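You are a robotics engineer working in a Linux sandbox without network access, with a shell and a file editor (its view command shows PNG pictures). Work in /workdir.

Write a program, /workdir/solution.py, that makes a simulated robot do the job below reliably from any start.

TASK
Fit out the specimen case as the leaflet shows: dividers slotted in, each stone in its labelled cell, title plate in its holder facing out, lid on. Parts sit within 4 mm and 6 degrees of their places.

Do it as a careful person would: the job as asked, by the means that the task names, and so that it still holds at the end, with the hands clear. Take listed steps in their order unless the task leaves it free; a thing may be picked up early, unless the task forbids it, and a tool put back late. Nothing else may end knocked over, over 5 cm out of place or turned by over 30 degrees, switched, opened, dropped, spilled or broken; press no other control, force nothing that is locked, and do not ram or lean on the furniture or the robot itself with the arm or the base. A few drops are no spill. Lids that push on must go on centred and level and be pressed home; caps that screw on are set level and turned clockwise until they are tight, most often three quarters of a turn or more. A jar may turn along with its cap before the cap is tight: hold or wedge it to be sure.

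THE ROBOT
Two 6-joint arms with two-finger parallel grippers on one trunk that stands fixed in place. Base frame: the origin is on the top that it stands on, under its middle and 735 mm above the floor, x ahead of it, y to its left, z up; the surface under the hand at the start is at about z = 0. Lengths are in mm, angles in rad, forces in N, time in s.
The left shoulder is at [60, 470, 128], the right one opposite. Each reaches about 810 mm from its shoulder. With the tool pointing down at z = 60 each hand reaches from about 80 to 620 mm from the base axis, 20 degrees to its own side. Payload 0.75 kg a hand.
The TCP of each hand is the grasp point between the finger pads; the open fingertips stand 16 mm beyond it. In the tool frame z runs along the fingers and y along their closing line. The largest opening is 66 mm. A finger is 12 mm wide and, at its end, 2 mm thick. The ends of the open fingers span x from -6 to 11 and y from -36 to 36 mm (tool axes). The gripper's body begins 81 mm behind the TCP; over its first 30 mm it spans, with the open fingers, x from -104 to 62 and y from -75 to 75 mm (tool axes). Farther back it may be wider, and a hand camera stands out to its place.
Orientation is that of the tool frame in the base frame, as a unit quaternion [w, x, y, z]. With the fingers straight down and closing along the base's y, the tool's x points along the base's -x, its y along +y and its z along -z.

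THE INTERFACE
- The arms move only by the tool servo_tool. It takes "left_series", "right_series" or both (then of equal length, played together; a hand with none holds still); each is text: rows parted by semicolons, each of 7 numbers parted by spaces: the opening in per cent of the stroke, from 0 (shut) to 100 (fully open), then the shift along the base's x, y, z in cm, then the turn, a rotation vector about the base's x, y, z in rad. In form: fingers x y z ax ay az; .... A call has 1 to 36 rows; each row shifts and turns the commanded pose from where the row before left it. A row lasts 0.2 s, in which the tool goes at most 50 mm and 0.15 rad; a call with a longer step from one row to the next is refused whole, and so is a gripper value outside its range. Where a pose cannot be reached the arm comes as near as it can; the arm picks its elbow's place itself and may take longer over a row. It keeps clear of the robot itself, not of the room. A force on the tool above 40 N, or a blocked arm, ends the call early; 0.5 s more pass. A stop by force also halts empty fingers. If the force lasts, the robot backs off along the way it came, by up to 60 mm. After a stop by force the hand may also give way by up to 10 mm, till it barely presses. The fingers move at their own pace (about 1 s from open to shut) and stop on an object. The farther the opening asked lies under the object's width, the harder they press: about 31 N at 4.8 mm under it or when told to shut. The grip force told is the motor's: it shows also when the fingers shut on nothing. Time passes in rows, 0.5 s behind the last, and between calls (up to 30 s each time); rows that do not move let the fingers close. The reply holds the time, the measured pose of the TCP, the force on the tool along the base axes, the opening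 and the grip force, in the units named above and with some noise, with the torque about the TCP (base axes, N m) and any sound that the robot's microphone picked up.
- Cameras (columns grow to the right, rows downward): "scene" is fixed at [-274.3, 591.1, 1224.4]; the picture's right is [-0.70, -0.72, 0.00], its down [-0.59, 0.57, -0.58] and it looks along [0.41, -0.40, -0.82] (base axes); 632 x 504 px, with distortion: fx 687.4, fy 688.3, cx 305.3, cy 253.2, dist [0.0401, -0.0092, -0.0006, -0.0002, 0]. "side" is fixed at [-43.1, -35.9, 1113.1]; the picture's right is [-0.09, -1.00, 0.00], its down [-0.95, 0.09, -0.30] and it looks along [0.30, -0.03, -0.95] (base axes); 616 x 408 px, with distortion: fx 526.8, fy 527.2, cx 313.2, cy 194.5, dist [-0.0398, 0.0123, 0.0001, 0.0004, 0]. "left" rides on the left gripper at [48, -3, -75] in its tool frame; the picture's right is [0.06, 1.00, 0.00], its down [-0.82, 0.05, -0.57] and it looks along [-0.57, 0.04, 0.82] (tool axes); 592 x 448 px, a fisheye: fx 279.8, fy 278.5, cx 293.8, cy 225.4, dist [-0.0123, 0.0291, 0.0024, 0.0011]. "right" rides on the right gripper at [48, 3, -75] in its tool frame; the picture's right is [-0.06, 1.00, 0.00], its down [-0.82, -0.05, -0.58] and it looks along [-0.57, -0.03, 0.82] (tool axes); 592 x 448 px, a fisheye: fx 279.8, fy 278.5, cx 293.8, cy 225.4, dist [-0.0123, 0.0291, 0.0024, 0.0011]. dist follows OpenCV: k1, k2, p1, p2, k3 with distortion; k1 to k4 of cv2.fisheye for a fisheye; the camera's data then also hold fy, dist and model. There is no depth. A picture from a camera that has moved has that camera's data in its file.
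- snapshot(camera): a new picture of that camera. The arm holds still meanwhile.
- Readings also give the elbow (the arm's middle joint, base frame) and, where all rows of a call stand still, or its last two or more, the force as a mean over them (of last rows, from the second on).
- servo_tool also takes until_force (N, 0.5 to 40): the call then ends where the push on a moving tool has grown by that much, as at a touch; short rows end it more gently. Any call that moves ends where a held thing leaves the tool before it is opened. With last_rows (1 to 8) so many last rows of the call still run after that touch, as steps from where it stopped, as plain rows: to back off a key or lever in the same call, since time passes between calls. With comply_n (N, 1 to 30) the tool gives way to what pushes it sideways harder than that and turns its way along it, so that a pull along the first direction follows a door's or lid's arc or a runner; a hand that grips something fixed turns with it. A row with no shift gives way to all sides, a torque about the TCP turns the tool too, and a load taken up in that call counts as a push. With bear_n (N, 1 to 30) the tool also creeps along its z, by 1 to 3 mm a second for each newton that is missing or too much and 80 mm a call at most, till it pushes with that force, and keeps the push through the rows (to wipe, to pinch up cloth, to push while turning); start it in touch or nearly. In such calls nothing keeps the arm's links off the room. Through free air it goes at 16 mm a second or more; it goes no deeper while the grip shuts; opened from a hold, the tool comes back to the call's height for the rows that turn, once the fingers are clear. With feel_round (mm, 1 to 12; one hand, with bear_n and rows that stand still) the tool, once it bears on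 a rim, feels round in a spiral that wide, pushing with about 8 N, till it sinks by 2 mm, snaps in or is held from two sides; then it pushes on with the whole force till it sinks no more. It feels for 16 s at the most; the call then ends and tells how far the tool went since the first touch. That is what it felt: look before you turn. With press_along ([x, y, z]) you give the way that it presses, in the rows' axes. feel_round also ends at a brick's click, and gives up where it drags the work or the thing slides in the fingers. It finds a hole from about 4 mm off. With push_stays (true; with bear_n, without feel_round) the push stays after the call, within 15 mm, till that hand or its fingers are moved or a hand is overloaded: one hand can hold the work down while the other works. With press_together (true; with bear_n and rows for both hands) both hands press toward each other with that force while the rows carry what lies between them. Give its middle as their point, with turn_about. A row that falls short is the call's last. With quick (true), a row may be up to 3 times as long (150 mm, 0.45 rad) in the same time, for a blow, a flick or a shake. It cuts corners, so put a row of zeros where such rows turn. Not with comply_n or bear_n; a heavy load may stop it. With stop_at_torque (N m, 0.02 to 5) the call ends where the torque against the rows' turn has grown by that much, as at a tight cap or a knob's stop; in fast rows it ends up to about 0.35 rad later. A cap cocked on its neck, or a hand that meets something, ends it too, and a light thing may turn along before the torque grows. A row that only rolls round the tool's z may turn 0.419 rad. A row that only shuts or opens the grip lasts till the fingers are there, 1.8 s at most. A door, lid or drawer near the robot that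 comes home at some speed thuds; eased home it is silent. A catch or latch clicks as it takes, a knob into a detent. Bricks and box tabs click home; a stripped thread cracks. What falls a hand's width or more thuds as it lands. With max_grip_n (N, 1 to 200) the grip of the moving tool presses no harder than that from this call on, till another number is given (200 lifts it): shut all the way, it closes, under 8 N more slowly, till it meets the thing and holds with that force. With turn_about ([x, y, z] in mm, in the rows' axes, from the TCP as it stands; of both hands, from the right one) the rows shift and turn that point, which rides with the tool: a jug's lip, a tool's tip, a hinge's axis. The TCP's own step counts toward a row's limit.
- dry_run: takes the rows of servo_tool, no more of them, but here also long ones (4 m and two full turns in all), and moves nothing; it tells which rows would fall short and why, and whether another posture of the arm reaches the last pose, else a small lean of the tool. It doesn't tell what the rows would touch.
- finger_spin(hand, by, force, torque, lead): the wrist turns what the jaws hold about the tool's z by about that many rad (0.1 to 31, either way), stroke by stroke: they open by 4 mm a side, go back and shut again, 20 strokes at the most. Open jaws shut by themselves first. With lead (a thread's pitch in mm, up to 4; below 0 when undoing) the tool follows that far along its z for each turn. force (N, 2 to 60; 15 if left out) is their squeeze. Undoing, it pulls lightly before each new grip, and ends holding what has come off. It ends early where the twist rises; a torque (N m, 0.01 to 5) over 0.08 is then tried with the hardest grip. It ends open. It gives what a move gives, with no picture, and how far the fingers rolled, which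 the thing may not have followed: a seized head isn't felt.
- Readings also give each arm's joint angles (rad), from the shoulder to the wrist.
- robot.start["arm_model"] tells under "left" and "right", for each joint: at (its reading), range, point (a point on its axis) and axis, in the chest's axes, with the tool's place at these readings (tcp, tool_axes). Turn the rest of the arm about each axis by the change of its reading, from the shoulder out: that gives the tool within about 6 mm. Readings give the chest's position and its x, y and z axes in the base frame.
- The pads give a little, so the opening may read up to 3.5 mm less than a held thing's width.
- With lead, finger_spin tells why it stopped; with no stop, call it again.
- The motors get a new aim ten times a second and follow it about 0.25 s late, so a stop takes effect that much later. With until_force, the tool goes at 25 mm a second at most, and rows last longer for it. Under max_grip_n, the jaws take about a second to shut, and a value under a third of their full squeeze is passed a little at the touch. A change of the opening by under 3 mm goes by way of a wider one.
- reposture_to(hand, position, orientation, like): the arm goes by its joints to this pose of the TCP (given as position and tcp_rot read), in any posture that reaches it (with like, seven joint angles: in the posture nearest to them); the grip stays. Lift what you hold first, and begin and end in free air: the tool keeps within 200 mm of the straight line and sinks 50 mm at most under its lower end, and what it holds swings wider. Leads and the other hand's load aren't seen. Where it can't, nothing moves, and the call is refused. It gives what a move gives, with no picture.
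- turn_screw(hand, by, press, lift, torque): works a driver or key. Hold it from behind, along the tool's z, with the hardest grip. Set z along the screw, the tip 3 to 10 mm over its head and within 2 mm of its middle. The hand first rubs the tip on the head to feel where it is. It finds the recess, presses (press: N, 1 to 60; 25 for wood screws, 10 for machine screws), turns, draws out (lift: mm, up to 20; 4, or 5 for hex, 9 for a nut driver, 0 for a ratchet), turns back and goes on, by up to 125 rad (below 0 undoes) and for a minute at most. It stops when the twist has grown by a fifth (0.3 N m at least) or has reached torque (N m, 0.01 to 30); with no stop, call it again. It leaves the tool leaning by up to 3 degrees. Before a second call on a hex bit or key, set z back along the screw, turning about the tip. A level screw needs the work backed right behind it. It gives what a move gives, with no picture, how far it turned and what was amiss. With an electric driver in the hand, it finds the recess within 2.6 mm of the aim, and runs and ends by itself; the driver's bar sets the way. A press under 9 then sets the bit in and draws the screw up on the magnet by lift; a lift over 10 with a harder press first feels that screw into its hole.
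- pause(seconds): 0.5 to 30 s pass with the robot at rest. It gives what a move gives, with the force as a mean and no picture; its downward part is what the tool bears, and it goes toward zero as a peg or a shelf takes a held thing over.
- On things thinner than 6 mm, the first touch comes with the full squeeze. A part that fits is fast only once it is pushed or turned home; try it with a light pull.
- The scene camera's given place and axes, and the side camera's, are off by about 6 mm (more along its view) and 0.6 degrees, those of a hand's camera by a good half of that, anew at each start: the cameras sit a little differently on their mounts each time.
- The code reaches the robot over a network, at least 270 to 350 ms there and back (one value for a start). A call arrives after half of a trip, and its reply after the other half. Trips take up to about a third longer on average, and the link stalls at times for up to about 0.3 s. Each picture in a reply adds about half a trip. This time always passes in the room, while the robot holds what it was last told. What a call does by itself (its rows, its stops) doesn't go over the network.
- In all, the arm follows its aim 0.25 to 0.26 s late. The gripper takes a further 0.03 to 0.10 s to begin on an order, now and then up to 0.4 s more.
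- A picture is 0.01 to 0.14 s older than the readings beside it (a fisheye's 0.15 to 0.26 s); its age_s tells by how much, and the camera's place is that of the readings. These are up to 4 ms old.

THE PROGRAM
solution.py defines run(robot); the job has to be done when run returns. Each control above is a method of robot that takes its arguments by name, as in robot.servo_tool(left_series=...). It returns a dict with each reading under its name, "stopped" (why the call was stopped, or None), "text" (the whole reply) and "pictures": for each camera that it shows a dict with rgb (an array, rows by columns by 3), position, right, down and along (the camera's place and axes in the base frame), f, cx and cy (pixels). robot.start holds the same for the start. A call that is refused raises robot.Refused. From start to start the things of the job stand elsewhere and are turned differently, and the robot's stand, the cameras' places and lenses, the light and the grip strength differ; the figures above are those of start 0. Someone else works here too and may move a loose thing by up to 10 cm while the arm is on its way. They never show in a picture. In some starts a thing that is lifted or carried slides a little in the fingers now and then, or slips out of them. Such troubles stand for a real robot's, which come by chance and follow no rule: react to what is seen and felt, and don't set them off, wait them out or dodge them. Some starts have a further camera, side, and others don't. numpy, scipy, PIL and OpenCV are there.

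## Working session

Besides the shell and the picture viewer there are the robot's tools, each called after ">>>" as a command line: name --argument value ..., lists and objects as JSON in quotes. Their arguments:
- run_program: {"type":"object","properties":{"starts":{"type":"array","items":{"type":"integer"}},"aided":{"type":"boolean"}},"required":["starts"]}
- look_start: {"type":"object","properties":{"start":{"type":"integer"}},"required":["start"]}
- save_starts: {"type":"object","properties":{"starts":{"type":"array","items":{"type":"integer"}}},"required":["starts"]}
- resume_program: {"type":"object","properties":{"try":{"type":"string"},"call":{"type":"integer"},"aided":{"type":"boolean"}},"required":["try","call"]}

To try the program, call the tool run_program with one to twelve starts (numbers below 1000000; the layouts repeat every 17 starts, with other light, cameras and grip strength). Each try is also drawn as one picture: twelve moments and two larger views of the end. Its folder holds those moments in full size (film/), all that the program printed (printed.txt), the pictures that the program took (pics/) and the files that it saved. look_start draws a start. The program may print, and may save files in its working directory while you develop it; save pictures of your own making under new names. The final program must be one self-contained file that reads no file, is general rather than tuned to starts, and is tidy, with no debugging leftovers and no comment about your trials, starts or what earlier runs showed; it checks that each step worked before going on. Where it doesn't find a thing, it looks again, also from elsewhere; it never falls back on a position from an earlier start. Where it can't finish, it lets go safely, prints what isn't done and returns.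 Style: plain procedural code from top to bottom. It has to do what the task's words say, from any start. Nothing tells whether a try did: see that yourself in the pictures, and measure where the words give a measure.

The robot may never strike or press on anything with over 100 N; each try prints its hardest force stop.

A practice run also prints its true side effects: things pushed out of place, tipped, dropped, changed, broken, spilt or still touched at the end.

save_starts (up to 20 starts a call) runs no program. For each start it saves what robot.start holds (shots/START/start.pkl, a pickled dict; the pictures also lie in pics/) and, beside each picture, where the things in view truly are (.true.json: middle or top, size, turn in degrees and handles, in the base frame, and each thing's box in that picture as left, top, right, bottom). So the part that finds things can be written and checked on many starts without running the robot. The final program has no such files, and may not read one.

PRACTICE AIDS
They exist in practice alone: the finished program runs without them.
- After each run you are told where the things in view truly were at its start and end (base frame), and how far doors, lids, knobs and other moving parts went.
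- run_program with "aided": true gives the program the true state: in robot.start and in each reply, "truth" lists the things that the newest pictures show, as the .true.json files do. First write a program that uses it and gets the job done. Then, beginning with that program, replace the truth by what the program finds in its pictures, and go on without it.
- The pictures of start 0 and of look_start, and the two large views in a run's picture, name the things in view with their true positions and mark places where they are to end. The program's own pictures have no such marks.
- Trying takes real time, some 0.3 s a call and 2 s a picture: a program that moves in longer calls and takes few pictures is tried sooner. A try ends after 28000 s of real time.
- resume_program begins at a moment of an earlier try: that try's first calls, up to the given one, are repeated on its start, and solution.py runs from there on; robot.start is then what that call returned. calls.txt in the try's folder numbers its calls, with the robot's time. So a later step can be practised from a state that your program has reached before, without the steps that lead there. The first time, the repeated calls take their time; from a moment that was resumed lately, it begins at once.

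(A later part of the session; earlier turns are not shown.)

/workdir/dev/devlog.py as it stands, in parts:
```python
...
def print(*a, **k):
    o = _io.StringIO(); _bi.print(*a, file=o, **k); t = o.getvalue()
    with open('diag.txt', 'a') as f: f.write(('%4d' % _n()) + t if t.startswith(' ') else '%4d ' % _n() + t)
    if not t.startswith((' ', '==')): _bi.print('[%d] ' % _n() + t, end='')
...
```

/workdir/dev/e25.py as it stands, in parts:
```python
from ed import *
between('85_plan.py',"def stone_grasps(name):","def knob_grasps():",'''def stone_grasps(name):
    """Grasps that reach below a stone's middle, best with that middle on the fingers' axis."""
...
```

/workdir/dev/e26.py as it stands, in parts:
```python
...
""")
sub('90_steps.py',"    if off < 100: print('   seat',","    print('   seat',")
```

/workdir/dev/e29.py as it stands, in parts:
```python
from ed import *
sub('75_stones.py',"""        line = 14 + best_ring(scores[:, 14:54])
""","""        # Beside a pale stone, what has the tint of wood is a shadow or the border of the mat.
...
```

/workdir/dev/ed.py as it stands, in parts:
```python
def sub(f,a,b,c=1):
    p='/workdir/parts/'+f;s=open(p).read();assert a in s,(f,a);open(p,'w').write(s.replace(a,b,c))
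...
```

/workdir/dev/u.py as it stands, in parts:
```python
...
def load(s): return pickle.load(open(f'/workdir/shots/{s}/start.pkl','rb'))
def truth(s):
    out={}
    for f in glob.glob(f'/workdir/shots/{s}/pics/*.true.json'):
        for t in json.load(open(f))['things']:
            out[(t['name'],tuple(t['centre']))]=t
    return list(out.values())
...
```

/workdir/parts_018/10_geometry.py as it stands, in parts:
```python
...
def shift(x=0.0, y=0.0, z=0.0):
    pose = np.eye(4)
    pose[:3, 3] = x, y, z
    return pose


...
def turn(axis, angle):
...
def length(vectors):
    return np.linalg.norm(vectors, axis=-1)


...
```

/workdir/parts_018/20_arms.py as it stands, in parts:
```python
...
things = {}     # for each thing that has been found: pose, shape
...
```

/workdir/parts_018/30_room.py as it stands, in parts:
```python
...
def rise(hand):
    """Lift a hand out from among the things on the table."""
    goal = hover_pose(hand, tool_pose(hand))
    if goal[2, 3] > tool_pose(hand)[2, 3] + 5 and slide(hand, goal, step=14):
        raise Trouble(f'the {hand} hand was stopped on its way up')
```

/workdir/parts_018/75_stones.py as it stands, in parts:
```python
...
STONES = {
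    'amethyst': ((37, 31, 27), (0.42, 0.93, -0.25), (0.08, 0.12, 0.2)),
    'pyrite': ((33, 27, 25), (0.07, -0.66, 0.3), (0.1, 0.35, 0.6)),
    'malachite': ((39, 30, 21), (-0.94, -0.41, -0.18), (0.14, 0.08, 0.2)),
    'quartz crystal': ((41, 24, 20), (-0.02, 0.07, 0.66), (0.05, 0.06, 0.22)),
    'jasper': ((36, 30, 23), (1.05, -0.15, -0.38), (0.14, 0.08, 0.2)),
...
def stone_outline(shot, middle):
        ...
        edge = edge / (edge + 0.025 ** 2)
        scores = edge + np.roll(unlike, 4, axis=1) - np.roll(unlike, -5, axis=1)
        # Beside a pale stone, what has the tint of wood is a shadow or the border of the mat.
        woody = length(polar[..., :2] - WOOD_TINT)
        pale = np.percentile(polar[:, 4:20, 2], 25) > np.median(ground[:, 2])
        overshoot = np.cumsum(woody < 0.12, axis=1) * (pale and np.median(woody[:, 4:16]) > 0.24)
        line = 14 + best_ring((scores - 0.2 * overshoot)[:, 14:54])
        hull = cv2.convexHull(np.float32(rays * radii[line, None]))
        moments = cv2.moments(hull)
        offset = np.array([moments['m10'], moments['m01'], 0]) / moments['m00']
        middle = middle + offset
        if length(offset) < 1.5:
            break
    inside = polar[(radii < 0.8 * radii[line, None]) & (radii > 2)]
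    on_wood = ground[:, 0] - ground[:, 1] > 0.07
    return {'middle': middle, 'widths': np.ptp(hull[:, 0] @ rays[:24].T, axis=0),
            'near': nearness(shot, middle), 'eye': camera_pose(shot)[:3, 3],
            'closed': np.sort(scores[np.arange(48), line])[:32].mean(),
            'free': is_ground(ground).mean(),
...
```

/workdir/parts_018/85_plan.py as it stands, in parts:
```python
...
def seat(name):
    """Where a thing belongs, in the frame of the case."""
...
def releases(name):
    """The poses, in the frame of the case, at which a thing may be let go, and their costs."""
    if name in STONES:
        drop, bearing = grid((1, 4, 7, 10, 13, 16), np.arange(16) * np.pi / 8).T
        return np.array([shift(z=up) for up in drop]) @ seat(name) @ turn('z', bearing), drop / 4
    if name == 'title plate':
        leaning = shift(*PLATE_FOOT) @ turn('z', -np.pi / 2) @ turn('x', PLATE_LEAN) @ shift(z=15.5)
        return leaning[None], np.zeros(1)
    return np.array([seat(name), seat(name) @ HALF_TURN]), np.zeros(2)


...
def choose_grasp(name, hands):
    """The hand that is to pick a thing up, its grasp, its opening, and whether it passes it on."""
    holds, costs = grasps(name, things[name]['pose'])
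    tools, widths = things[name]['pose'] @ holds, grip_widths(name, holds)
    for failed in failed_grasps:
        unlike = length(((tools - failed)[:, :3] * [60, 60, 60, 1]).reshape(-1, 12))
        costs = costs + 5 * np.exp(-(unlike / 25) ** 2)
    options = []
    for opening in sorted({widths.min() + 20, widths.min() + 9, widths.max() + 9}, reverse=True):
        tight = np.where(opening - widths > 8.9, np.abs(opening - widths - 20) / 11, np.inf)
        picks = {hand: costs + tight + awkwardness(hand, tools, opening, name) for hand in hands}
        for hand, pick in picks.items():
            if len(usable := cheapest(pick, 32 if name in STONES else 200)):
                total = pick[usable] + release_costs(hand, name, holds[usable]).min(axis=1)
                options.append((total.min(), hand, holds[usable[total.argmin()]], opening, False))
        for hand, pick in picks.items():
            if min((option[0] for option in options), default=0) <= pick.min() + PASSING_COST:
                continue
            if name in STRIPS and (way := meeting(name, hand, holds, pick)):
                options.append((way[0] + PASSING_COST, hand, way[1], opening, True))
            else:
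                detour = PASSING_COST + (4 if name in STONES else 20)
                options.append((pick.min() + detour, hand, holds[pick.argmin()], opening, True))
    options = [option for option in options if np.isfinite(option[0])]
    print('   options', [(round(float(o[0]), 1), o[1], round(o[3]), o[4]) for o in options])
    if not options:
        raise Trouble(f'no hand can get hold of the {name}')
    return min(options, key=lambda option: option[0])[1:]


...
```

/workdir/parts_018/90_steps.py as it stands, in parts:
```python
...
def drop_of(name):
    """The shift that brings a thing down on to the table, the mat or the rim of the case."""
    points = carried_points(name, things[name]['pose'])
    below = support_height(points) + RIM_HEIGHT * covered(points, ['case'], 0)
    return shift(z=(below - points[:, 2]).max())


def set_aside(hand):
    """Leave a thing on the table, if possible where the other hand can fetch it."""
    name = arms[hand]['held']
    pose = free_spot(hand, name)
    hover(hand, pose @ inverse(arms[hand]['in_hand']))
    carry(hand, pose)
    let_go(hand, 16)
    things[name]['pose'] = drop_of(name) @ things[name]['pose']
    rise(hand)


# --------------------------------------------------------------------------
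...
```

```bash
cd /workdir/dev; export OMP_NUM_THREADS=1; cat > g9.py <<'E'
import re,glob,sys
for d in sorted(glob.glob('/workdir/runs/%03d_start*'%int(sys.argv[1]))):
    out=[];g=None;relay=0
    for l in open(d+'/diag.txt'):
        m=re.match(r'\s*(\d+)\s+grip (\w+) (.+) ([\d.]+) ([\d.]+)$',l)
        if m:
            relay=relay+1 if g and g[3]==m[3] else 0
            g=m
        m=re.match(r'\s*(\d+)\s+at \[(.*)\] ([\d.]+)$',l)
        if m: out.append('%s%s%s:%.0f'%(g[3][:3],g[2][0].upper(),'*'*relay,float(m[3])))
    print(d[-3:],' '.join(out))
E
python g9.py 17; python g9.py 18; python g8.py 18 | tail -32; cat ../parts/20_arms.py
```

```text
110 ameL:7 pyrR:4 malR:1 quaR*:1 jasR:7 ammR:7 sodR:1 sulR:7 obsR:7 rosR:7 seaR:7 carR:4
111 ameL:1 pyrL*:1 malR*:10 quaR:1 jasL*:1 ammR:16 sodL:1 sulL:10 obsL*:1 rosR:4 seaR:4 carR:1
112 ameL*:4 pyrR:16 malL:7 quaR:7 jasL*:1 ammL:7 sodR:1 sulR:4 obsL*:1 rosR:7 seaR:10 carR:7
113 ameL*:1 pyrL:1 malL:7 quaR:13 jasL*:7 ammL*:7 sodR:4 sulR:4 obsL*:1 rosR:4 seaR:7 carR:1
114 pyrR:13 malR:13 quaR:4 jasL*:1 ammL*:7 sodR:1 sulR:1 obsL*:1 rosL:7 seaR:7 carR:7
115 ameL*:1 pyrL*:1 malR:10 quaR:10 jasL*:1 ammL*:7 sodR:1 sulR:4 obsL*:1 rosR:4 seaR:4 carR:7
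116 ameL*:1 pyrR:13 malL*:7 quaR:4 jasL*:1 ammL*:7 sodR:1 sulR:4 obsL:7 rosR:10 seaR:4 carR:1
117 ameR:10 pyrR:1 malR:1 quaR:1 jasR:10 ammR:7 sodR:1 sulR:1 obsR:7 rosR:1 seaR:4 carR:10
118 ameL*:1 pyrR:16 malR:13 quaR:1 jasL*:7 ammL:7 sodR:4 sulR*:10 obsL:4 rosR:4 seaR:7 carR:1
119 ameL*:1 pyrR*:10 malR:4 quaR:1 jasR:13 ammR:13 sodR:1 sulR:4 obsR:7 rosR:10 seaR:10 carR:13
120 ameL*:1 pyrL*:1 malL:7 quaR:1 jasL*:1 ammL*:10 sodR:1 sulR:4 obsL*:1 rosR:7 fosR:7 carR:1
121 ameL*:1 pyrR:16 malR:13 quaR:1 jasL*:1 ammL:4 sodR:1 sulR:4 obsL:4 rosR:10 fosR:4 carR:1
122 ameR:1 pyrR:1 malR:1 quaR:4 jasR:1 ammR:4 sodR:7 sulR*:4 obsR:1 rosR:1 fosR:13 carR*:7
123 ameL*:1 pyrR:16 malR:13 quaR:1 jasL*:1 ammL*:7 sodR:1 sulR:1 obsR:13 rosR:4 fosR:7 carR:1
124 ameL*:1 pyrL:1 malR:13 quaR:1 jasL*:1 ammL:7 sodR:4 sulR:4 obsL*:1 rosR:4 fosL:4 carR:1
125 ameL:4 pyrL*:1 malL:1 quaL*:1 jasR:7 ammR:13 sodR:7 sulL:7 obsL:1 rosR:4 fosR:7 carL:4
126 ameL*:1 pyrR:10 malR:13 quaR:4 jasL*:1 ammL*:7 sodL:1 sulR:4 obsL*:1 rosR:7 fosR:7 carR:4
131 ameL*:1 pyrR:13 malR:10 quaR:1 jasL*:1 ammL*:4 sodR:1 sulR:4 obsL*:1 rosL:4 fosR:7 carR:4
132 ameL*:1 pyrR:16 malR:13 quaR:7 jasL*:1 ammL*:7 sodR:1 sulR:7 obsL*:1 rosR:4 fosR:4 carR:7
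135 ameL*:1 pyrR:16 malR:13 quaR:1 jasL*:1 ammL:7 sodR:4 sulR:7 obsL:4 rosR:4 fosR:4 carR:1
018_start122 296 sulphur tilt -0 across 0.0 deep 7.5 y -1.0 extra width -0.0 31.0 29.5 [ 583. -375.   13.]  297 sulphur: the sulphur has slipped out of the fingers
018_start122 364 fossil u tilt 24 across -0.4 deep 5.7 y -0.5 extra width 0.5 36.0 34.5 [ 645. -339.   11.] 
018_start122 376 carnelia tilt 0 across -0.2 deep 5.3 y 0.2 extra width -0.0 26.0 23.3 [ 275. -576.   10.]  378 carnelian: the carnelian has slipped out of the fingers
018_start123 205 amethyst tilt 36 across -0.6 deep 9.4 y 0.8 extra width -0.0 30.0 28.6 [ 634. -202.   14.] 
018_start123 229 pyrite tilt -36 across -1.0 deep 9.1 y -0.0 extra width 0.0 29.5 22.5 [ 128. -191.   12.] 
018_start123 243 malachit tilt -24 across -1.1 deep 7.0 y 0.5 extra width 0.0 30.0 27.5 [ 679. -310.   10.] 
018_start123 349 obsidian tilt -36 across 0.5 deep 8.3 y -0.3 extra width 0.9 27.0 24.8 [ 634. -254.   11.] 
018_start123 363 rose qua tilt -24 across -0.4 deep 7.4 y -0.7 extra width 0.0 28.5 28.6 [ 388. -472.   12.] 
018_start124 248 malachit tilt 24 across -0.8 deep 5.7 y 0.0 extra width -0.0 29.0 27.5 [  79. -311.   10.] 
018_start124 379 rose qua tilt 24 across -2.0 deep 6.9 y -0.2 extra width 0.5 29.5 27.5 [ 148. -188.   12.] 
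018_start125 317 ammonite tilt 24 across -0.7 deep 4.7 y 0.2 extra width 0.0 38.5 36.2 [ 192. -208.   17.] 
018_start125 331 sodalite tilt 24 across -1.8 deep 7.0 y -0.5 extra width 0.0 29.5 27.0 [ 324. -210.   22.] 
018_start126 226 pyrite tilt -36 across 0.3 deep 8.6 y -0.7 extra width 0.0 23.4 23.9 [ 195. -352.   12.] 
018_start126 241 malachit tilt -24 across -1.0 deep 7.4 y 0.4 extra width -0.0 30.0 27.6 [ 590. -231.   10.] 
018_start126 257 quartz c tilt 24 across -0.3 deep 1.8 y -1.1 extra width -0.0 25.0 21.4 [201. -58.  10.] 
018_start126 380 rose qua tilt 24 across -0.1 deep 6.8 y 0.2 extra width 1.5 29.0 27.6 [ 411. -466.   12.] 
018_start131 240 pyrite tilt 36 across -1.0 deep 4.6 y 0.3 extra width 3.4 30.8 30.4 [ 142. -372.   12.] 
018_start131 255 malachit tilt -24 across -0.0 deep 6.2 y 0.2 extra width -0.0 29.8 27.6 [ 587. -320.   10.] 
018_start131 407 rose qua tilt -24 across -0.7 deep 6.6 y 0.9 extra width 0.0 30.0 26.2 [ 102. -173.   12.] 
018_start132 234 pyrite tilt -36 across -2.0 deep 9.0 y -0.5 extra width -0.0 29.9 24.3 [ 322. -120.   21.] 
018_start132 250 malachit tilt -24 across 0.5 deep 6.8 y -0.4 extra width 0.0 30.0 27.7 [ 261. -173.   20.] 
018_start132 263 quartz c tilt -24 across -1.3 deep 7.0 y -0.2 extra width -0.0 23.2 21.5 [181. 178.  10.] 
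018_start132 280 jasper tilt 36 across -0.9 deep 7.8 y 1.1 extra width 2.9 31.4 29.6 [ 172. -360.   12.] 
018_start132 391 rose qua tilt -24 across 0.3 deep 8.0 y 0.9 extra width 0.0 28.1 26.7 [ 420. -468.   12.] 
018_start135 233 pyrite tilt 36 across -0.4 deep 8.5 y -0.2 extra width 2.1 30.8 30.1 [ 145. -353.   12.] 
018_start135 250 malachit tilt 24 across -1.1 deep 6.3 y 0.1 extra width -0.0 29.5 27.5 [ 160. -260.   10.] 
018_start135 342 sulphur tilt 24 across -0.6 deep 7.4 y -0.4 extra width 0.0 29.9 29.3 [ 206. -426.   13.] 
018_start135 370 rose qua tilt -24 across -0.4 deep 7.2 y 1.5 extra width 0.0 28.4 27.1 [ 590. -276.   12.] 
0 6 92 2.0
6 18 27 0.0
18 30 23 1.0
30 50 9 0.0
# --------------------------------------------------------------------------
# The arms
# --------------------------------------------------------------------------

HANDS = ('left', 'right')
OTHER = {'left': 'right', 'right': 'left'}
SIDE = {'left': 1, 'right': -1}
SHOULDER = {hand: shift(60, 470 * SIDE[hand], 128) for hand in HANDS}
UPPER_ARM, UPPER_LEAN = np.hypot(60, 300), np.arctan2(60, 300)
FOREARM, WRIST_TO_TCP, FULL_OPENING = 300.0, 199.7, 66.0
JOINT_LOW = np.array([-2.9, -1.6, 0.48, -1.9, 0.35, -2.92])
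JOINT_HIGH = np.array([2.9, 1.15, 2.9, 1.9, 2.08, 2.92])
POINTING_DOWN = np.diag([-1.0, 1, -1, 1])
CAMERA_MOUNT = {'left': to_pose([48, -3, -74.8, -0.4905, -0.4614, 1.4593]),
                'right': to_pose([48, 3, -74.0, -0.4694, -0.4977, 1.5742])}
# Usual size of an arm's errors: six joint zeros, its stand, its camera's mount.
ERROR_SIZE = np.repeat([0.02, 0.05, 3, 0.005, 4, 0.005], 3)

arms = {}       # for each hand: joints, opening, errors, held thing
things = {}     # for each thing that has been found: pose, shape
doubted = set()  # the things that are no longer where they were seen
rests = []      # pose and boxes of the blocks between which the strips stand at first
failed_grasps = []  # the poses of the TCP at which a grasp has failed
session = {}    # the robot


def free_hands():
    return [hand for hand in HANDS if not arms[hand]['held']]


def nearest_hand(point):
    return min(free_hands(), key=lambda hand: length(SHOULDER[hand][:3, 3] - point))


def links(hand, joints):
    """Poses of the elbow and of the TCP for these joint angles."""
    q = np.moveaxis(np.asarray(joints), -1, 0)
    elbow = (SHOULDER[hand] @ turn('z', q[0]) @ turn('y', q[1]) @ shift(60, 0, 300)
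             @ turn('y', q[2] - np.pi / 2))
    tool = (elbow @ shift(FOREARM) @ turn('x', q[3]) @ turn('y', q[4]) @ turn('x', q[5])
            @ turn('y', np.pi / 2) @ shift(z=WRIST_TO_TCP))
    return elbow, tool


def solve_joints(hand, tool):
    """Joint angles for a pose of the TCP; the arm is stretched out where it is too far."""
    wrist = tool[..., :3, 3] - tool[..., :3, 2] * WRIST_TO_TCP - SHOULDER[hand][:3, 3]
    x, y, z = np.moveaxis(wrist, -1, 0)
    cosine = (length(wrist) ** 2 - UPPER_ARM ** 2 - FOREARM ** 2) / (2 * UPPER_ARM * FOREARM)
    bend = np.arccos(np.clip(cosine, -1, 1))
    swing = np.arctan2(y, x)
    lean = (np.arctan2(np.hypot(x, y), z) - UPPER_LEAN
            - np.arctan2(FOREARM * np.sin(bend), UPPER_ARM + FOREARM * np.cos(bend)))
    elbow = bend + UPPER_LEAN
    left = turn('y', np.pi / 2 - lean - elbow) @ turn('z', -swing) @ tool @ turn('y', -np.pi / 2)
    return np.stack([swing, lean, elbow, np.arctan2(left[..., 1, 0], -left[..., 2, 0]),
                     np.arccos(np.clip(left[..., 0, 0], -1, 1)),
                     np.arctan2(left[..., 0, 1], left[..., 0, 2])], axis=-1)


def tool_pose(hand, joints=None, errors=None):
    """Where the TCP truly is when the joints read like this (as now, if not given)."""
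    joints = arms[hand]['joints'] if joints is None else joints
    errors = arms[hand]['errors'] if errors is None else errors
    return to_pose(errors[6:12]) @ links(hand, joints + errors[:6])[1]


def joints_for(hand, tool):
    """The joint readings at which the TCP truly has this pose."""
    errors = arms[hand]['errors']
    return solve_joints(hand, inverse(to_pose(errors[6:12])) @ tool) - errors[:6]


def joint_margin(joints):
    return np.minimum(joints - JOINT_LOW, JOINT_HIGH - joints).min(axis=-1)


def motor_aim(hand, joints, push):
    """The pose to command so that the soft joints come to these angles.

    Each joint sags under the arm's weight and trails by its friction; push (-1 to 1)
    is the share of that friction which the motor is to take up, and which way.
    """
    elbow, tool = links(hand, joints + np.r_[np.zeros((1, 6)), np.eye(6) * 1e-4])
    energy = (0.52 * elbow[:, 2, 3] + 0.6 * (elbow @ [150, 0, 0, 1])[:, 2]
              + 0.9 * (tool @ [-15, 0, -105, 1])[:, 2])
    torque = (energy[0] - energy[1:]) * 98.1
    sag = torque * [0, 2.85, 2.4, 12, 12, 0]
    friction = np.array([4.8, 3.5 + 1.15 * abs(torque[1]), 8, 2.6, 1.5, 5.8])
    return links(hand, joints + (friction * push - sag) / 1000)[1]


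def take_readings(reply):
    """Enter the joints and openings of a reply; a held thing goes along with its hand."""
    for hand in HANDS:
        w, x, y, z = reply[hand + '_tcp_rot']
        tool = to_pose(np.r_[reply[hand + '_position'],
                             Rotation.from_quat([x, y, z, w]).as_rotvec()])
        arms[hand].update(joints=solve_joints(hand, tool), width=reply[hand + '_gripper_width'])
        if arms[hand]['held']:
            things[arms[hand]['held']]['pose'] = tool_pose(hand) @ arms[hand]['in_hand']


def check_grips():
    """Notice a thing that has slipped out: the fingers have then closed further."""
    for arm in arms.values():
        if arm['held'] and arm['width'] < 0.4 * arm['grip']:
            name, arm['held'] = arm['held'], None
            doubted.add(name)
            raise Trouble(f'the {name} has slipped out of the fingers')


def servo(hand, steps):
    """Send rows of shifts and turns (mm, rad). Tells why the arm was stopped, if it was."""
    percent = np.clip(100 * arms[hand]['opening'] / FULL_OPENING, 0, 100)
    rows = []
    for step in steps:
        parts = 1 + int(max(length(step[:3]) / 49, length(step[3:]) / 0.148))
        values = percent, *step[:3] / 10 / parts, *step[3:] / parts
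        rows += [' '.join(f'{value:.5f}' for value in values)] * parts
    for first in range(0, len(rows), 36):
        series = {hand + '_series': '; '.join(rows[first:first + 36])}
        try:
            reply = session['robot'].servo_tool(**series)
        except session['robot'].Refused as refusal:
            raise Trouble(f'a move of the {hand} arm was refused') from refusal
        take_readings(reply)
        if reply['stopped'] or len(steps) > 4:
            arms[hand]['aimed'] = arms[hand]['joints']
        check_grips()
        if reply['stopped']:
            return reply['stopped']
    return None


def follow(hand, path, boost=1.0):
    """Run through a list of joint angles, one a row, and ease off the motors at its end."""
    arm = arms[hand]
    aims = [motor_aim(hand, arm['aimed'], 0)]
    for before, joints in zip([arm['joints'], *path], path):
        aims.append(motor_aim(hand, joints, boost * np.clip((joints - before) / 0.002, -1, 1)))
    aims += [aims[-1], aims[-1], motor_aim(hand, path[-1], 0)]
    stopped = servo(hand, [gap(a, b) for a, b in zip(aims, aims[1:])])
    # A small miss is partly chance, so only half of it is put down to the aim.
    miss = gap(tool_pose(hand), tool_pose(hand, path[-1]))
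    by_chance = not stopped and length(miss[:3]) < 3.5
    arm['aimed'] = (arm['joints'] + path[-1]) / 2 if by_chance else arm['joints']
    return stopped


def paced(hand, path, step):
    """Rows along a dense path of joint angles, with a gentle start and end."""
    tools = links(hand, path)[1]
    strides = np.maximum(length(np.diff(tools[:, :3, 3], axis=0)) / step,
                         length(np.diff(tools[:, :3, :3], axis=0).reshape(-1, 9)) / 0.16)
    progress = np.r_[0, np.cumsum(strides + 1e-9)]
    speeds = np.minimum(1, 0.45 * np.arange(1, np.ceil(progress[-1] / 2) + 2))
    marks = np.cumsum(np.r_[speeds, speeds[::-1]])
    marks *= progress[-1] / marks[-1]
    return np.stack([np.interp(marks, progress, angles) for angles in path.T], axis=1)


def straight_path(hand, start, end):
    """A dense path of joint angles along which the TCP goes straight from pose to pose."""
    way = gap(start, end)
    tools = []
    for share in np.linspace(0, 1, 3 + int(length(way[:3]) / 8 + length(way[3:]) / 0.05)):
        tools.append(to_pose(way * share) @ shift(*-start[:3, 3]) @ start)
        tools[-1][:3, 3] += start[:3, 3]
    return joints_for(hand, np.array(tools))


def slide(hand, goal, step=20):
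    """Move the TCP in a straight line. Tells why the arm was stopped, if it was."""
    path = straight_path(hand, tool_pose(hand), goal)
    if joint_margin(path).min() < -0.1:
        raise Trouble(f'the {hand} arm cannot reach that far')
    return follow(hand, paced(hand, path, step))


def settle(hand, goal, within=0.7, lever=60):
    """Correct what the joints' friction has left, until the TCP is that near its goal."""
    for _ in range(3):
        miss = gap(tool_pose(hand), goal)
        if max(length(miss[:3]), length(miss[3:]) * lever) < within:
            return
        if length(miss[:3]) > 8 or length(miss[3:]) > 0.05:
            slide(hand, goal)
        else:
            follow(hand, [joints_for(hand, goal)], boost=0.7)


def set_opening(hand, opening):
    arms[hand]['opening'] = min(opening, FULL_OPENING)
    servo(hand, np.zeros((4, 6)))
```

```bash
cd /workdir/runs; awk '$1>=125 && $1<=182' 018_start125/diag.txt | cut -c1-130 | grep -v options; echo ...; awk '$1>=445' 018_start125/diag.txt | cut -c1-130 | grep -v options; echo; awk '$1>=198 && $1<=215' 018_start131/diag.txt | cut -c1-130 | grep -v options;  awk '$1>=266 && $1<=276' 018_start132/diag.txt | cut -c1-130 | grep -v options
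```

```text
 125   confirm first short divider 0.79 [-0.5  0.4  0.  -0.  -0.  -0.1]
 128   at grasp [ 0.1  0.3  1.1  0.1 -0.2  0. ]
 129   grip right first short divider 4.2 3.1
 133   confirm case 0.85 [ 0.4  0.3 -0.8 -0.   0.   0.1]
 135   aligned 0.68 [-0.  -0.8  1.4 -0.3 -0.1 -0.1]
 135   held by right seen by ['right', 'left'] 0.72 [ 1.3 -0.2 -0.7  0.1  0.1 -0.1]
 137   at 44 [ 0.5 -0.1 43.8 -0.1 -0.2 -0.1]
 138   at 20 [ 1.1 -3.8 35.4 -0.4 -1.4 -0.1]
 139   aligned 0.6 [-0.1 -0.4  1.1 -0.2  0.  -0.2]
 139   held by right seen by ['left'] 0.69 [ 0.2  0.   0.4  0.  -0.7 -0. ]
 139   ends [37.  34.6]
 139 first short divider: the first short divider does not go into its slots
 143   confirm case 0.83 [ 0.2 -0.   1.  -0.  -0.1 -0.1]
 145   aligned 0.65 [-0.2 -0.3  0.2 -0.2  0.1  0. ]
 145   held by right seen by ['right', 'left'] 0.7 [ 0.1  0.8  0.5 -0.1  0.3 -0.1]
 147   at 44 [ 0.7 -0.4 43.2  0.  -0.3  0.1]
 148   at 20 [ 0.4 -0.5 13.9  0.1  0.4 -0.1]
 149   aligned 0.68 [-0.4 -1.   0.3 -0.2  0.1 -0.1]
 149   held by right seen by ['left'] 0.7 [-0.2 -0.  -0.3  0.   0.1 -0. ]
 149   ends [13.1 14.1]
 150   at -2 [-0.4  0.  -0.2  0.  -0.1  0.1]
 151   aligned 0.69 [-0.4 -1.   0.2 -0.2  0.  -0.1]
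 151   held by right seen by ['left'] 0.74 [ 0.   0.  -0.1  0.  -0.1 -0. ]
 151   ends [-0.2 -0.4]
 154   aligned 0.67 [-0.5 -1.   0.2 -0.2  0.1 -0.1]
 154   seat quality 0.8
 154   seat True 0.4 0.7 [-0.  -0.2 -0.4 -1.3  0.   0. ]
 154 == [154] first short divider  (cpu 40)
 154   seat True 346.0 347.5 [-339.3  -66.6  -11.1    0.     0.     4.9]
 156   confirm second short divider 0.71 [ 0.4  1.4  0.   0.  -0.   0. ]
 159   at grasp [ 0.1 -0.2  1.6 -0.   0.   0.1]
 160   grip right second short divider 4.5 3.1
 164   confirm case 0.84 [-0.4 -0.1 -0.1 -0.  -0.   0. ]
 166   aligned 0.66 [ 0.3 -0.9  0.3 -0.2  0.2 -0.1]
 166   held by right seen by ['right', 'left'] 0.71 [-1.3  0.3  0.3  0.4 -0.2 -0.1]
 170   at 44 [ 0.5  1.5 40.7  0.3  0.  -0.1]
 171   at 20 [ 0.1  0.3 27.2 -0.4 -0.5  0.3]
 172   aligned 0.64 [ 0.4 -1.   0.4 -0.2  0.2 -0.1]
 172   held by right seen by ['left'] 0.73 [-0.3  0.   0.1 -0.   3.1  0. ]
 172   ends [33.4 21.2]
 172 second short divider: the second short divider does not go into its slots
 176   confirm case 0.85 [ 0.1  0.2 -0.1 -0.1 -0.1  0.1]
 178   aligned 0.7 [ 0.4 -0.5 -0.3 -0.1  0.3 -0.1]
 178   held by right seen by ['right', 'left'] 0.76 [ 0.3  0.  -0.1  0.1  0.2 -0.1]
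 182   at 44 [-0.5  0.4 49.8 -0.2 -0.1  0.2]
...
 446   confirm lid 0.77 [-0.6  0.7 -0.  -0.  -0.  -0.2]
 448   at grasp [ 0.6  0.1 -0.9 -0.1 -0.1  0.1]
 449   grip left lid 18.5 19.3
 453   confirm case 0.65 [-0.3 -0.  -0.  -0.  -0.1 -0. ]
 453   held by left seen by ['left'] 0.83 [-0.3  0.1  0.4  0.1 -0.7 -0.1]
 457   at 11 [ 0.4 -0.7 11.1  0.   0.   0. ]
 458   at -3 [-2.2 -0.4  4.9 -0.4  0.9  0.1]
 459   at -3 [-2.4 -0.4  4.6 -0.7  0.8  0.2]
 460   at -3 [-2.6 -0.5  3.9 -0.5  0.3 -0.3]
 461   at -3 [-2.9 -0.8  3.1 -0.6  0.9 -0.3]
 461 lid: the lid does not go in between the walls
 464   confirm case 0.68 [-0.1 -0.1  0.2  0.   0.1  0. ]
 464   held by left seen by ['left'] 0.82 [ 1.2 -0.4  1.3  0.2 -4.4 -0. ]
 468   at 11 [ 0.7 -0.5 11.8 -0.1 -0.   0.3]
 469   at -3 [ 0.5 -0.5  0.9 -0.1 -0.  -0.2]
 473   aligned 0.59 [ 0.4  0.3 -0.9 -0.1 -0.1 -0.1]
 473   seat quality 0.83
 473   seat True 0.9 1.4 [-0.6 -0.6  0.3 -0.1  0.3 -0.1]
 473 == [473] lid  (cpu 59)
 474 The case is fitted out and closed.
 474 == [474] end  (cpu 59)

 200   aligned 0.68 [-0.1  0.   0.1 -0.   0.1 -0.1]
 200   seat quality 0.74
 200   seat True 0.5 0.7 [ 0.  -0.2 -0.5 -1.2  0.  -0. ]
 200 == [200] third short divider  (cpu 47)
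 200   seat True 646.3 677.8 [-279.7 -582.4  -16.9   -0.3   -0.1  -89.4]
 202   confirm amethyst 35.9
 202 amethyst: the amethyst is not where it was
 210   amethyst 0.8 next 8.0/0.0 [ 274. -450.   14.]
 210   seat True 623.5 648.9 [-191.1 -593.2  -17.    -0.3   -0.1  -74.4]
 212   confirm amethyst 1.2
 213   at grasp [ 0.  -0.4  0.5 -0.2 -0.1 -0.1]
 214   grip right amethyst 30.0 28.0
 266   confirm case 0.79 [ 0.6  0.3 -0.1 -0.2 -0.1 -0.1]
 269   at [ 0.5 -0.5  2.2  0.  -0.1 -0.1] 7.0
 272   aligned 0.8 [-0.2 -0.1 -0.4 -0.1  0.1 -0. ]
 272   in case quartz crystal 0.43
 272   seat False 9.2 35.1 [ 0.5 -0.5  9.2 -0.1 -0.1 89.4]
 272 quartz crystal: the quartz crystal is not seen in its place
 274   aligned 0.75 [-0.3 -0.5 -0.5 -0.1 -0.1  0. ]
 274   in case quartz crystal 0.75
 274   seat True 1.6 31.2 [ 0.  -1.6 -0.2 -0.  -0.1 82.4]
 274 == [274] quartz crystal  (cpu 55)
 274   seat True 550.5 568.1 [-224.3 -502.3  -20.1    0.1   -0.   -59.4]
 276   confirm jasper 0.7
```

```bash
cd /workdir/dev; export OMP_NUM_THREADS=1; cat > e30.py <<'E'
from ed import *
sub('20_arms.py',"""failed_grasps = []""","""set_down = set()  # the things that have been left on the table on the way to their places
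failed_grasps = []""")
sub('85_plan.py',"""        return np.array([shift(z=up) for up in drop]) @ seat(name) @ turn('z', bearing), drop / 4
""","""        poses = np.array([shift(z=up) for up in drop]) @ seat(name) @ turn('z', bearing)
        return poses, drop ** 2 / 20
""")
sub('85_plan.py',"(4 if name in STONES else 20)","(4 if name in STONES and name not in set_down else 20)")
sub('90_steps.py',"""    things[name]['pose'] = drop_of(name) @ things[name]['pose']
    rise(hand)
""","""    things[name]['pose'] = drop_of(name) @ things[name]['pose']
    set_down.add(name)
    rise(hand)
""")
sub('75_stones.py',"""        moments = cv2.moments(hull)
        offset = np.array([moments['m10'], moments['m01'], 0]) / moments['m00']
""","""        offset = np.r_[cv2.minEnclosingCircle(hull)[0], 0]
""")
E
cp /tmp/k13.pkl /tmp/k13_centroid.pkl; python e30.py; python build.py lib; python k13.py; python k19.py /tmp/k13.pkl | head -4; cat mock.py | head -60
```

```text
amethyst        175 m50/90/98 [1.1 2.5 3.4] >5: 2 wrong 0 sq [0.008 0.016 0.029 0.037 0.041] maxrank 4
pyrite          188 m50/90/98 [3.  5.  7.3] >5: 19 wrong 44 sq [0.03  0.042 0.064 0.075 0.08 ] maxrank 9
malachite       155 m50/90/98 [0.8 1.7 2.9] >5: 0 wrong 0 sq [0.018 0.021 0.027 0.034 0.035] maxrank 5
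quartz crystal  162 m50/90/98 [0.1 1.  1.9] >5: 0 wrong 2 sq [0.03  0.031 0.037 0.044 0.048] maxrank 10
jasper          171 m50/90/98 [1.1 2.4 3.4] >5: 0 wrong 0 sq [0.014 0.018 0.028 0.032 0.034] maxrank 4
ammonite        171 m50/90/98 [0.8 2.  2.8] >5: 2 wrong 1 sq [0.001 0.003 0.007 0.017 0.019] maxrank 28
sodalite        161 m50/90/98 [1.2 4.2 5.8] >5: 10 wrong 0 sq [0.014 0.018 0.028 0.038 0.041] maxrank 5
sulphur         165 m50/90/98 [1.1 2.3 3.1] >5: 0 wrong 0 sq [0.002 0.006 0.026 0.039 0.044] maxrank 7
obsidian        161 m50/90/98 [0.8 2.1 3.5] >5: 0 wrong 0 sq [0.008 0.014 0.026 0.035 0.041] maxrank 7
rose quartz     126 m50/90/98 [0.6 1.8 3.3] >5: 1 wrong 0 sq [0.007 0.011 0.021 0.03  0.034] maxrank 11
fossil urchin   153 m50/90/98 [ 0.5  3.1 16.4] >5: 11 wrong 9 sq [0.001 0.002 0.006 0.015 0.026] maxrank 13
carnelian       161 m50/90/98 [1.2 3.3 5.5] >5: 4 wrong 1 sq [0.014 0.023 0.033 0.042 0.045] maxrank 7
junk 2957 [(2, np.int64(1)), (3, np.int64(2)), (4, np.int64(5)), (5, np.int64(20)), (7, np.int64(102)), (9, np.int64(283))]
/tmp/k13.pkl
  [(-0.0, 't12', 'amethy'), (1.5, 'rt9', 'pyrite'), (2.7, '111', 'pyrite'), (2.7, '111', 'sulphu'), (3.0, '105', 'pyrite'), (3.1, 'rt9', 'sulphu'), (3.1, '100', 'pyrite'), (3.1, '100', 'sulphu'), (3.3, 't12', 'pyrite')] true max [4.3 4.7 4.9 8. ] junk [6.  6.4 6.6 6.8] 7
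  [(-0.0, 't12', 'amethy'), (-0.0, 't16', 'fossil'), (0.2, '110', 'fossil'), (2.0, '102', 'obsidi'), (2.2, 't14', 'pyrite'), (2.2, 't14', 'sulphu'), (2.3, 't15', 'ammoni'), (2.6, '104', 'pyrite'), (2.6, '104', 'sulphu')] true max [5.7 7.8 8.  8. ] junk [4.1 4.3 6.2 6.4] 10
  conf [4.9 5.  5.1 5.2 5.4 5.6 6.1 6.1]
"""ideal arms, perfect perception: exercises planning and travel"""
from rl import *
import sys,io,contextlib,traceback
N=dict(calls=0,rows=0,pics=0);LOOKS=[];NOTE=[]
def m_follow(hand,path,boost=1,**o):
    a=arms[hand];a['joints']=a['aimed']=np.array(path[-1]);N['calls']+=1+len(path)//33;N['rows']+=len(path)+3
    g=base_gap(hand,np.array(path),hand_balls(a['opening'] or a['width'])).min()
    if g<15: NOTE.append('base %.0f'%g)
    if not a['held']: a['width']=a['opening']
    if a['held']: things[a['held']]['pose']=tool_pose(hand)@a['in_hand']
def m_open(hand,o):
    a=arms[hand];a['opening']=min(o,66);N['calls']+=1;n=CUR[1];a['width']=a['opening'] if o else float(grip_widths(n,inverse(things[n]['pose'])@tool_pose(hand)))-.7
    if not o: NOTE.append('%s%s'%(hand[0],np.round(np.r_[(inverse(things[n]['pose'])@tool_pose(hand)@[3,0,16,1])[0],np.degrees(np.arccos(-tool_pose(hand)[2,2]))]).astype(int)))
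def m_ink():
    p=things['title plate']['pose'];s=side_view(nearest_hand(p[:3,3]),'title plate',p);NOTE.append('eye%s'%apply(inverse(p),camera_pose(s)[:3,3]).round());return .2
lib.title_ink=m_ink
JOBS=[n for s in STEPS for n in s]
def m_photo(hand):
    N['pics']+=1;s=dict(BASE[hand]);s['joints']=arms[hand]['joints'];s['arms']={n:(a['joints'],a['width']) for n,a in arms.items()};return s
def m_fit(shape,pose,shots,spread,skip=(),tries=0):
    t=trace(shots[0],shape,pose,np.full(6,1e-4),skip);n=0 if t is None else len(t['points'])
    LOOKS.append(('%s:%d'%([k for k,v in (('C',CASE),('L',LID),('P',PLATE),('D',shape)) if v is shape or len(v['edges'])==len(shape['edges'])][0],n)));return pose,.8
def m_outline(shot,m,*a,**k):
    o=dict(closed=1.5,free=1,middle=m,eye=camera_pose(shot)[:3,3],near=.9,widths=np.hypot(STONES[CUR[1]][0][0]*np.cos(np.arange(24)*np.pi/24-heading(things[CUR[1]]['pose'])),STONES[CUR[1]][0][1]*np.sin(np.arange(24)*np.pi/24-heading(things[CUR[1]]['pose']))),tone=np.array(STONES[CUR[1]][1]));return o
def m_seat(name,shot):
    things[name]['pose']=in_case(seat(name))
    if shot and name in ('lid','title plate'): NOTE.append('eye%s'%apply(inverse(things[name]['pose']),camera_pose(shot)[:3,3]).round())
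CUR=[0,None]
lib.follow,lib.set_opening,lib.photograph,lib.fit,lib.stone_outline,lib.sight_seat=m_follow,m_open,m_photo,m_fit,m_outline,m_seat
L=load(runs(7)[0]);BASE={h:getshot(L,i) for h,i in (('left',0),('right',8))}
def layout(k):
    if k in (0,1,2,4,5,7,8):
        T,A=pickle.load(open(runs(7)[k]+'/things.pkl','rb'));things.clear();things.update({k.replace('sea urchin','fossil urchin'):v for k,v in T.items()});arms.update(A);doubted.clear()
    else: at(load(rundir(11 if k==10 else 12,k)),'explored')
    for n in things:
        if n in SHAPES: things[n]['shape']=SHAPES[n]
    if 'shelf' not in things: note('shelf', things['mat']['pose'] @ turn('z', np.pi * (things['mat']['pose'][0, 0] < 0)))
    rests.clear();failed_grasps.clear()
    for n in filter(is_known,STRIPS): note_rest(n)
    for h in HANDS: arms[h]['aimed']=arms[h]['joints']
def play(jobs=JOBS,verbose=False):
    for k in N: N[k]=0
    t=time.time()
    for name in jobs:
        if name not in things: print('  missing',name);continue
        CUR[:]=0,name;o=io.StringIO();LOOKS.clear();NOTE.clear();c=N['calls']
        with contextlib.redirect_stdout(o): ok=put_in_place(name)
        bad=[l for l in o.getvalue().splitlines() if not l.startswith(' ')]
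        if verbose or name in ('lid','title plate') or bad or not ok or any(int(l[2:])<14 for l in LOOKS) or any('base' in n for n in NOTE): print('  %-21s'%name,ok,N['calls']-c,*LOOKS,*NOTE,*dict.fromkeys(bad))
        if not ok:
            for a in arms.values(): a['held']=None
            m_seat(name,0);things[name]['seat']=seat(name)
    print('  ',N,round(time.time()-t),flush=True)
if __name__=='__main__':
  for k in sys.argv[1:]:
    print('layout',k);layout(int(k));play(verbose=len(sys.argv)<3)
```

```bash
cd /workdir/dev; export OMP_NUM_THREADS=1; ls ../shots; sed -n 1,25p u.py; python - <<'E'
import glob,json
f=glob.glob('/workdir/shots/1/**/*.true.json',recursive=True);print(f);print(str(json.load(open(f[0])))[:500])
E
```

```text
0
1
10
11
12
13
14
15
16
2
3
4
5
6
7
8
9
import pickle, json, numpy as np, cv2, glob, os
def load(s): return pickle.load(open(f'/workdir/shots/{s}/start.pkl','rb'))
def truth(s):
    out={}
    for f in glob.glob(f'/workdir/shots/{s}/pics/*.true.json'):
        for t in json.load(open(f))['things']:
            out[(t['name'],tuple(t['centre']))]=t
    return list(out.values())
def save(name,rgb,k=1):
    im=np.ascontiguousarray(rgb)
    if k!=1: im=cv2.resize(im,None,fx=k,fy=k,interpolation=cv2.INTER_CUBIC)
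    cv2.imwrite('/workdir/v/'+name+'.png',im[...,::-1] if im.ndim==3 else im)
def grid(ims,n):
    h=max(i.shape[0] for i in ims);w=max(i.shape[1] for i in ims)
    rows=(len(ims)+n-1)//n
    o=np.zeros((rows*h,n*w,3),np.uint8)
    for k,i in enumerate(ims):
        if i.ndim==2:i=np.dstack([i]*3)
        o[k//n*h:k//n*h+i.shape[0],k%n*w:k%n*w+i.shape[1]]=i
    return o
['/workdir/shots/1/pics/000_side.true.json', '/workdir/shots/1/pics/000_scene.true.json', '/workdir/shots/1/pics/000_right.true.json', '/workdir/shots/1/pics/000_left.true.json']
{'time_s': 0.0, 'things': [{'name': 'specimen case', 'centre': [397.0, 50.0, 35.0], 'size': [266.0, 211.0, 52.0], 'yaw': -90.0, 'tilt': 0, 'foot_top_z': [9.0, 61.0], 'box': [268, 97, 403, 215]}, {'name': 'short divider', 'centre': [520.0, -250.0, 22.0], 'size': [191.0, 4.0, 26.0], 'yaw': -90.0, 'tilt': 0, 'foot_top_z': [9.0, 35.0], 'box': [491, 155, 515, 167]}, {'name': 'short divider', 'centre': [480.0, -250.0, 22.0], 'size': [191.0, 4.0, 26.0], 'yaw': -90.0, 'tilt': 0, 'foot_top_z': [9.0, 35.0
```

```bash
cd /workdir/dev; export OMP_NUM_THREADS=1; cat > k20.py <<'E'
from k13 import *
for f in sys.argv[1:]:
    R=pickle.load(open(f,'rb'));E={}
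    for r in R:
        if r['kind']!='conf': continue
        T=[t for t in u.truth(int(r['run'].split('start')[-1])%17) if r['nm'] in t['name']]
        if not T: continue
        o=r['o'];c=np.array(T[0]['centre']);m=o['eye']+(o['middle']-o['eye'])*(c[2]-o['eye'][2])/(o['middle'][2]-o['eye'][2])
        if length(m-c)<12:
            y=np.radians(T[0]['yaw']);d=(m-c)[:2];E.setdefault(r['nm'],[]).append((length(d),d@(np.cos(y),np.sin(y)),d@(-np.sin(y),np.cos(y))))
    print(f)
    for k,v in E.items(): v=np.array(v);print('  %-15s'%k,len(v),np.percentile(v[:,0],(50,90,100)).round(1),v[:,1:].mean(0).round(1),v[:,1:].std(0).round(1))
E
python k20.py /tmp/k13_centroid.pkl /tmp/k13.pkl
```

```text
/tmp/k13_centroid.pkl
  amethyst        35 [3.2 5.7 8. ] [0.4 0. ] [3.1 2.2]
  pyrite          38 [2.4 4.8 7. ] [-0.3  0.1] [2.5 2. ]
  malachite       27 [2.6 4.2 5.6] [-0.2 -0.5] [1.7 2.3]
  quartz crystal  27 [5.  6.8 8.3] [-4.   0.3] [2.3 2.1]
  jasper          34 [2.2 4.1 4.8] [-0.9  0.8] [1.8 1.7]
  ammonite        27 [1.9 3.3 5.4] [-0.2  0.7] [1.6 1.9]
  sodalite        27 [2.5 4.4 5.8] [ 1.1 -0.2] [2.2 1.7]
  sulphur         27 [2.8 5.2 5.7] [1.5 0.1] [1.8 2.3]
  obsidian        34 [2.5 4.9 7.4] [-0.9  0.8] [2.2 2.1]
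  rose quartz     34 [3.1 5.7 7.1] [0.2 1.2] [2.1 2.5]
/tmp/k13.pkl
  amethyst        35 [2.9 6.1 8.7] [ 0.2 -0.5] [3.  2.7]
  pyrite          38 [2.8 4.7 8. ] [-0.3  0.1] [2.6 2.4]
  malachite       27 [2.3 3.8 5.3] [-0.3 -0.4] [1.6 2.2]
  quartz crystal  27 [3.7 6.5 8.1] [-2.7  0.5] [2.5 2.6]
  jasper          34 [2.2 4.  4.8] [-0.9  0.9] [1.8 1.7]
  ammonite        27 [2.1 3.7 5.3] [-0.4  0.5] [1.6 1.9]
  sodalite        27 [2.8 4.5 5.4] [ 0.8 -0.2] [2.2 2. ]
  sulphur         27 [2.1 4.7 6.2] [ 0.8 -0.1] [1.6 2.5]
  obsidian        34 [2.7 4.9 9.4] [-1.  -0.4] [2.4 2.2]
  rose quartz     34 [2.8 5.7 7.3] [0.1 0.8] [2.2 2.6]
```

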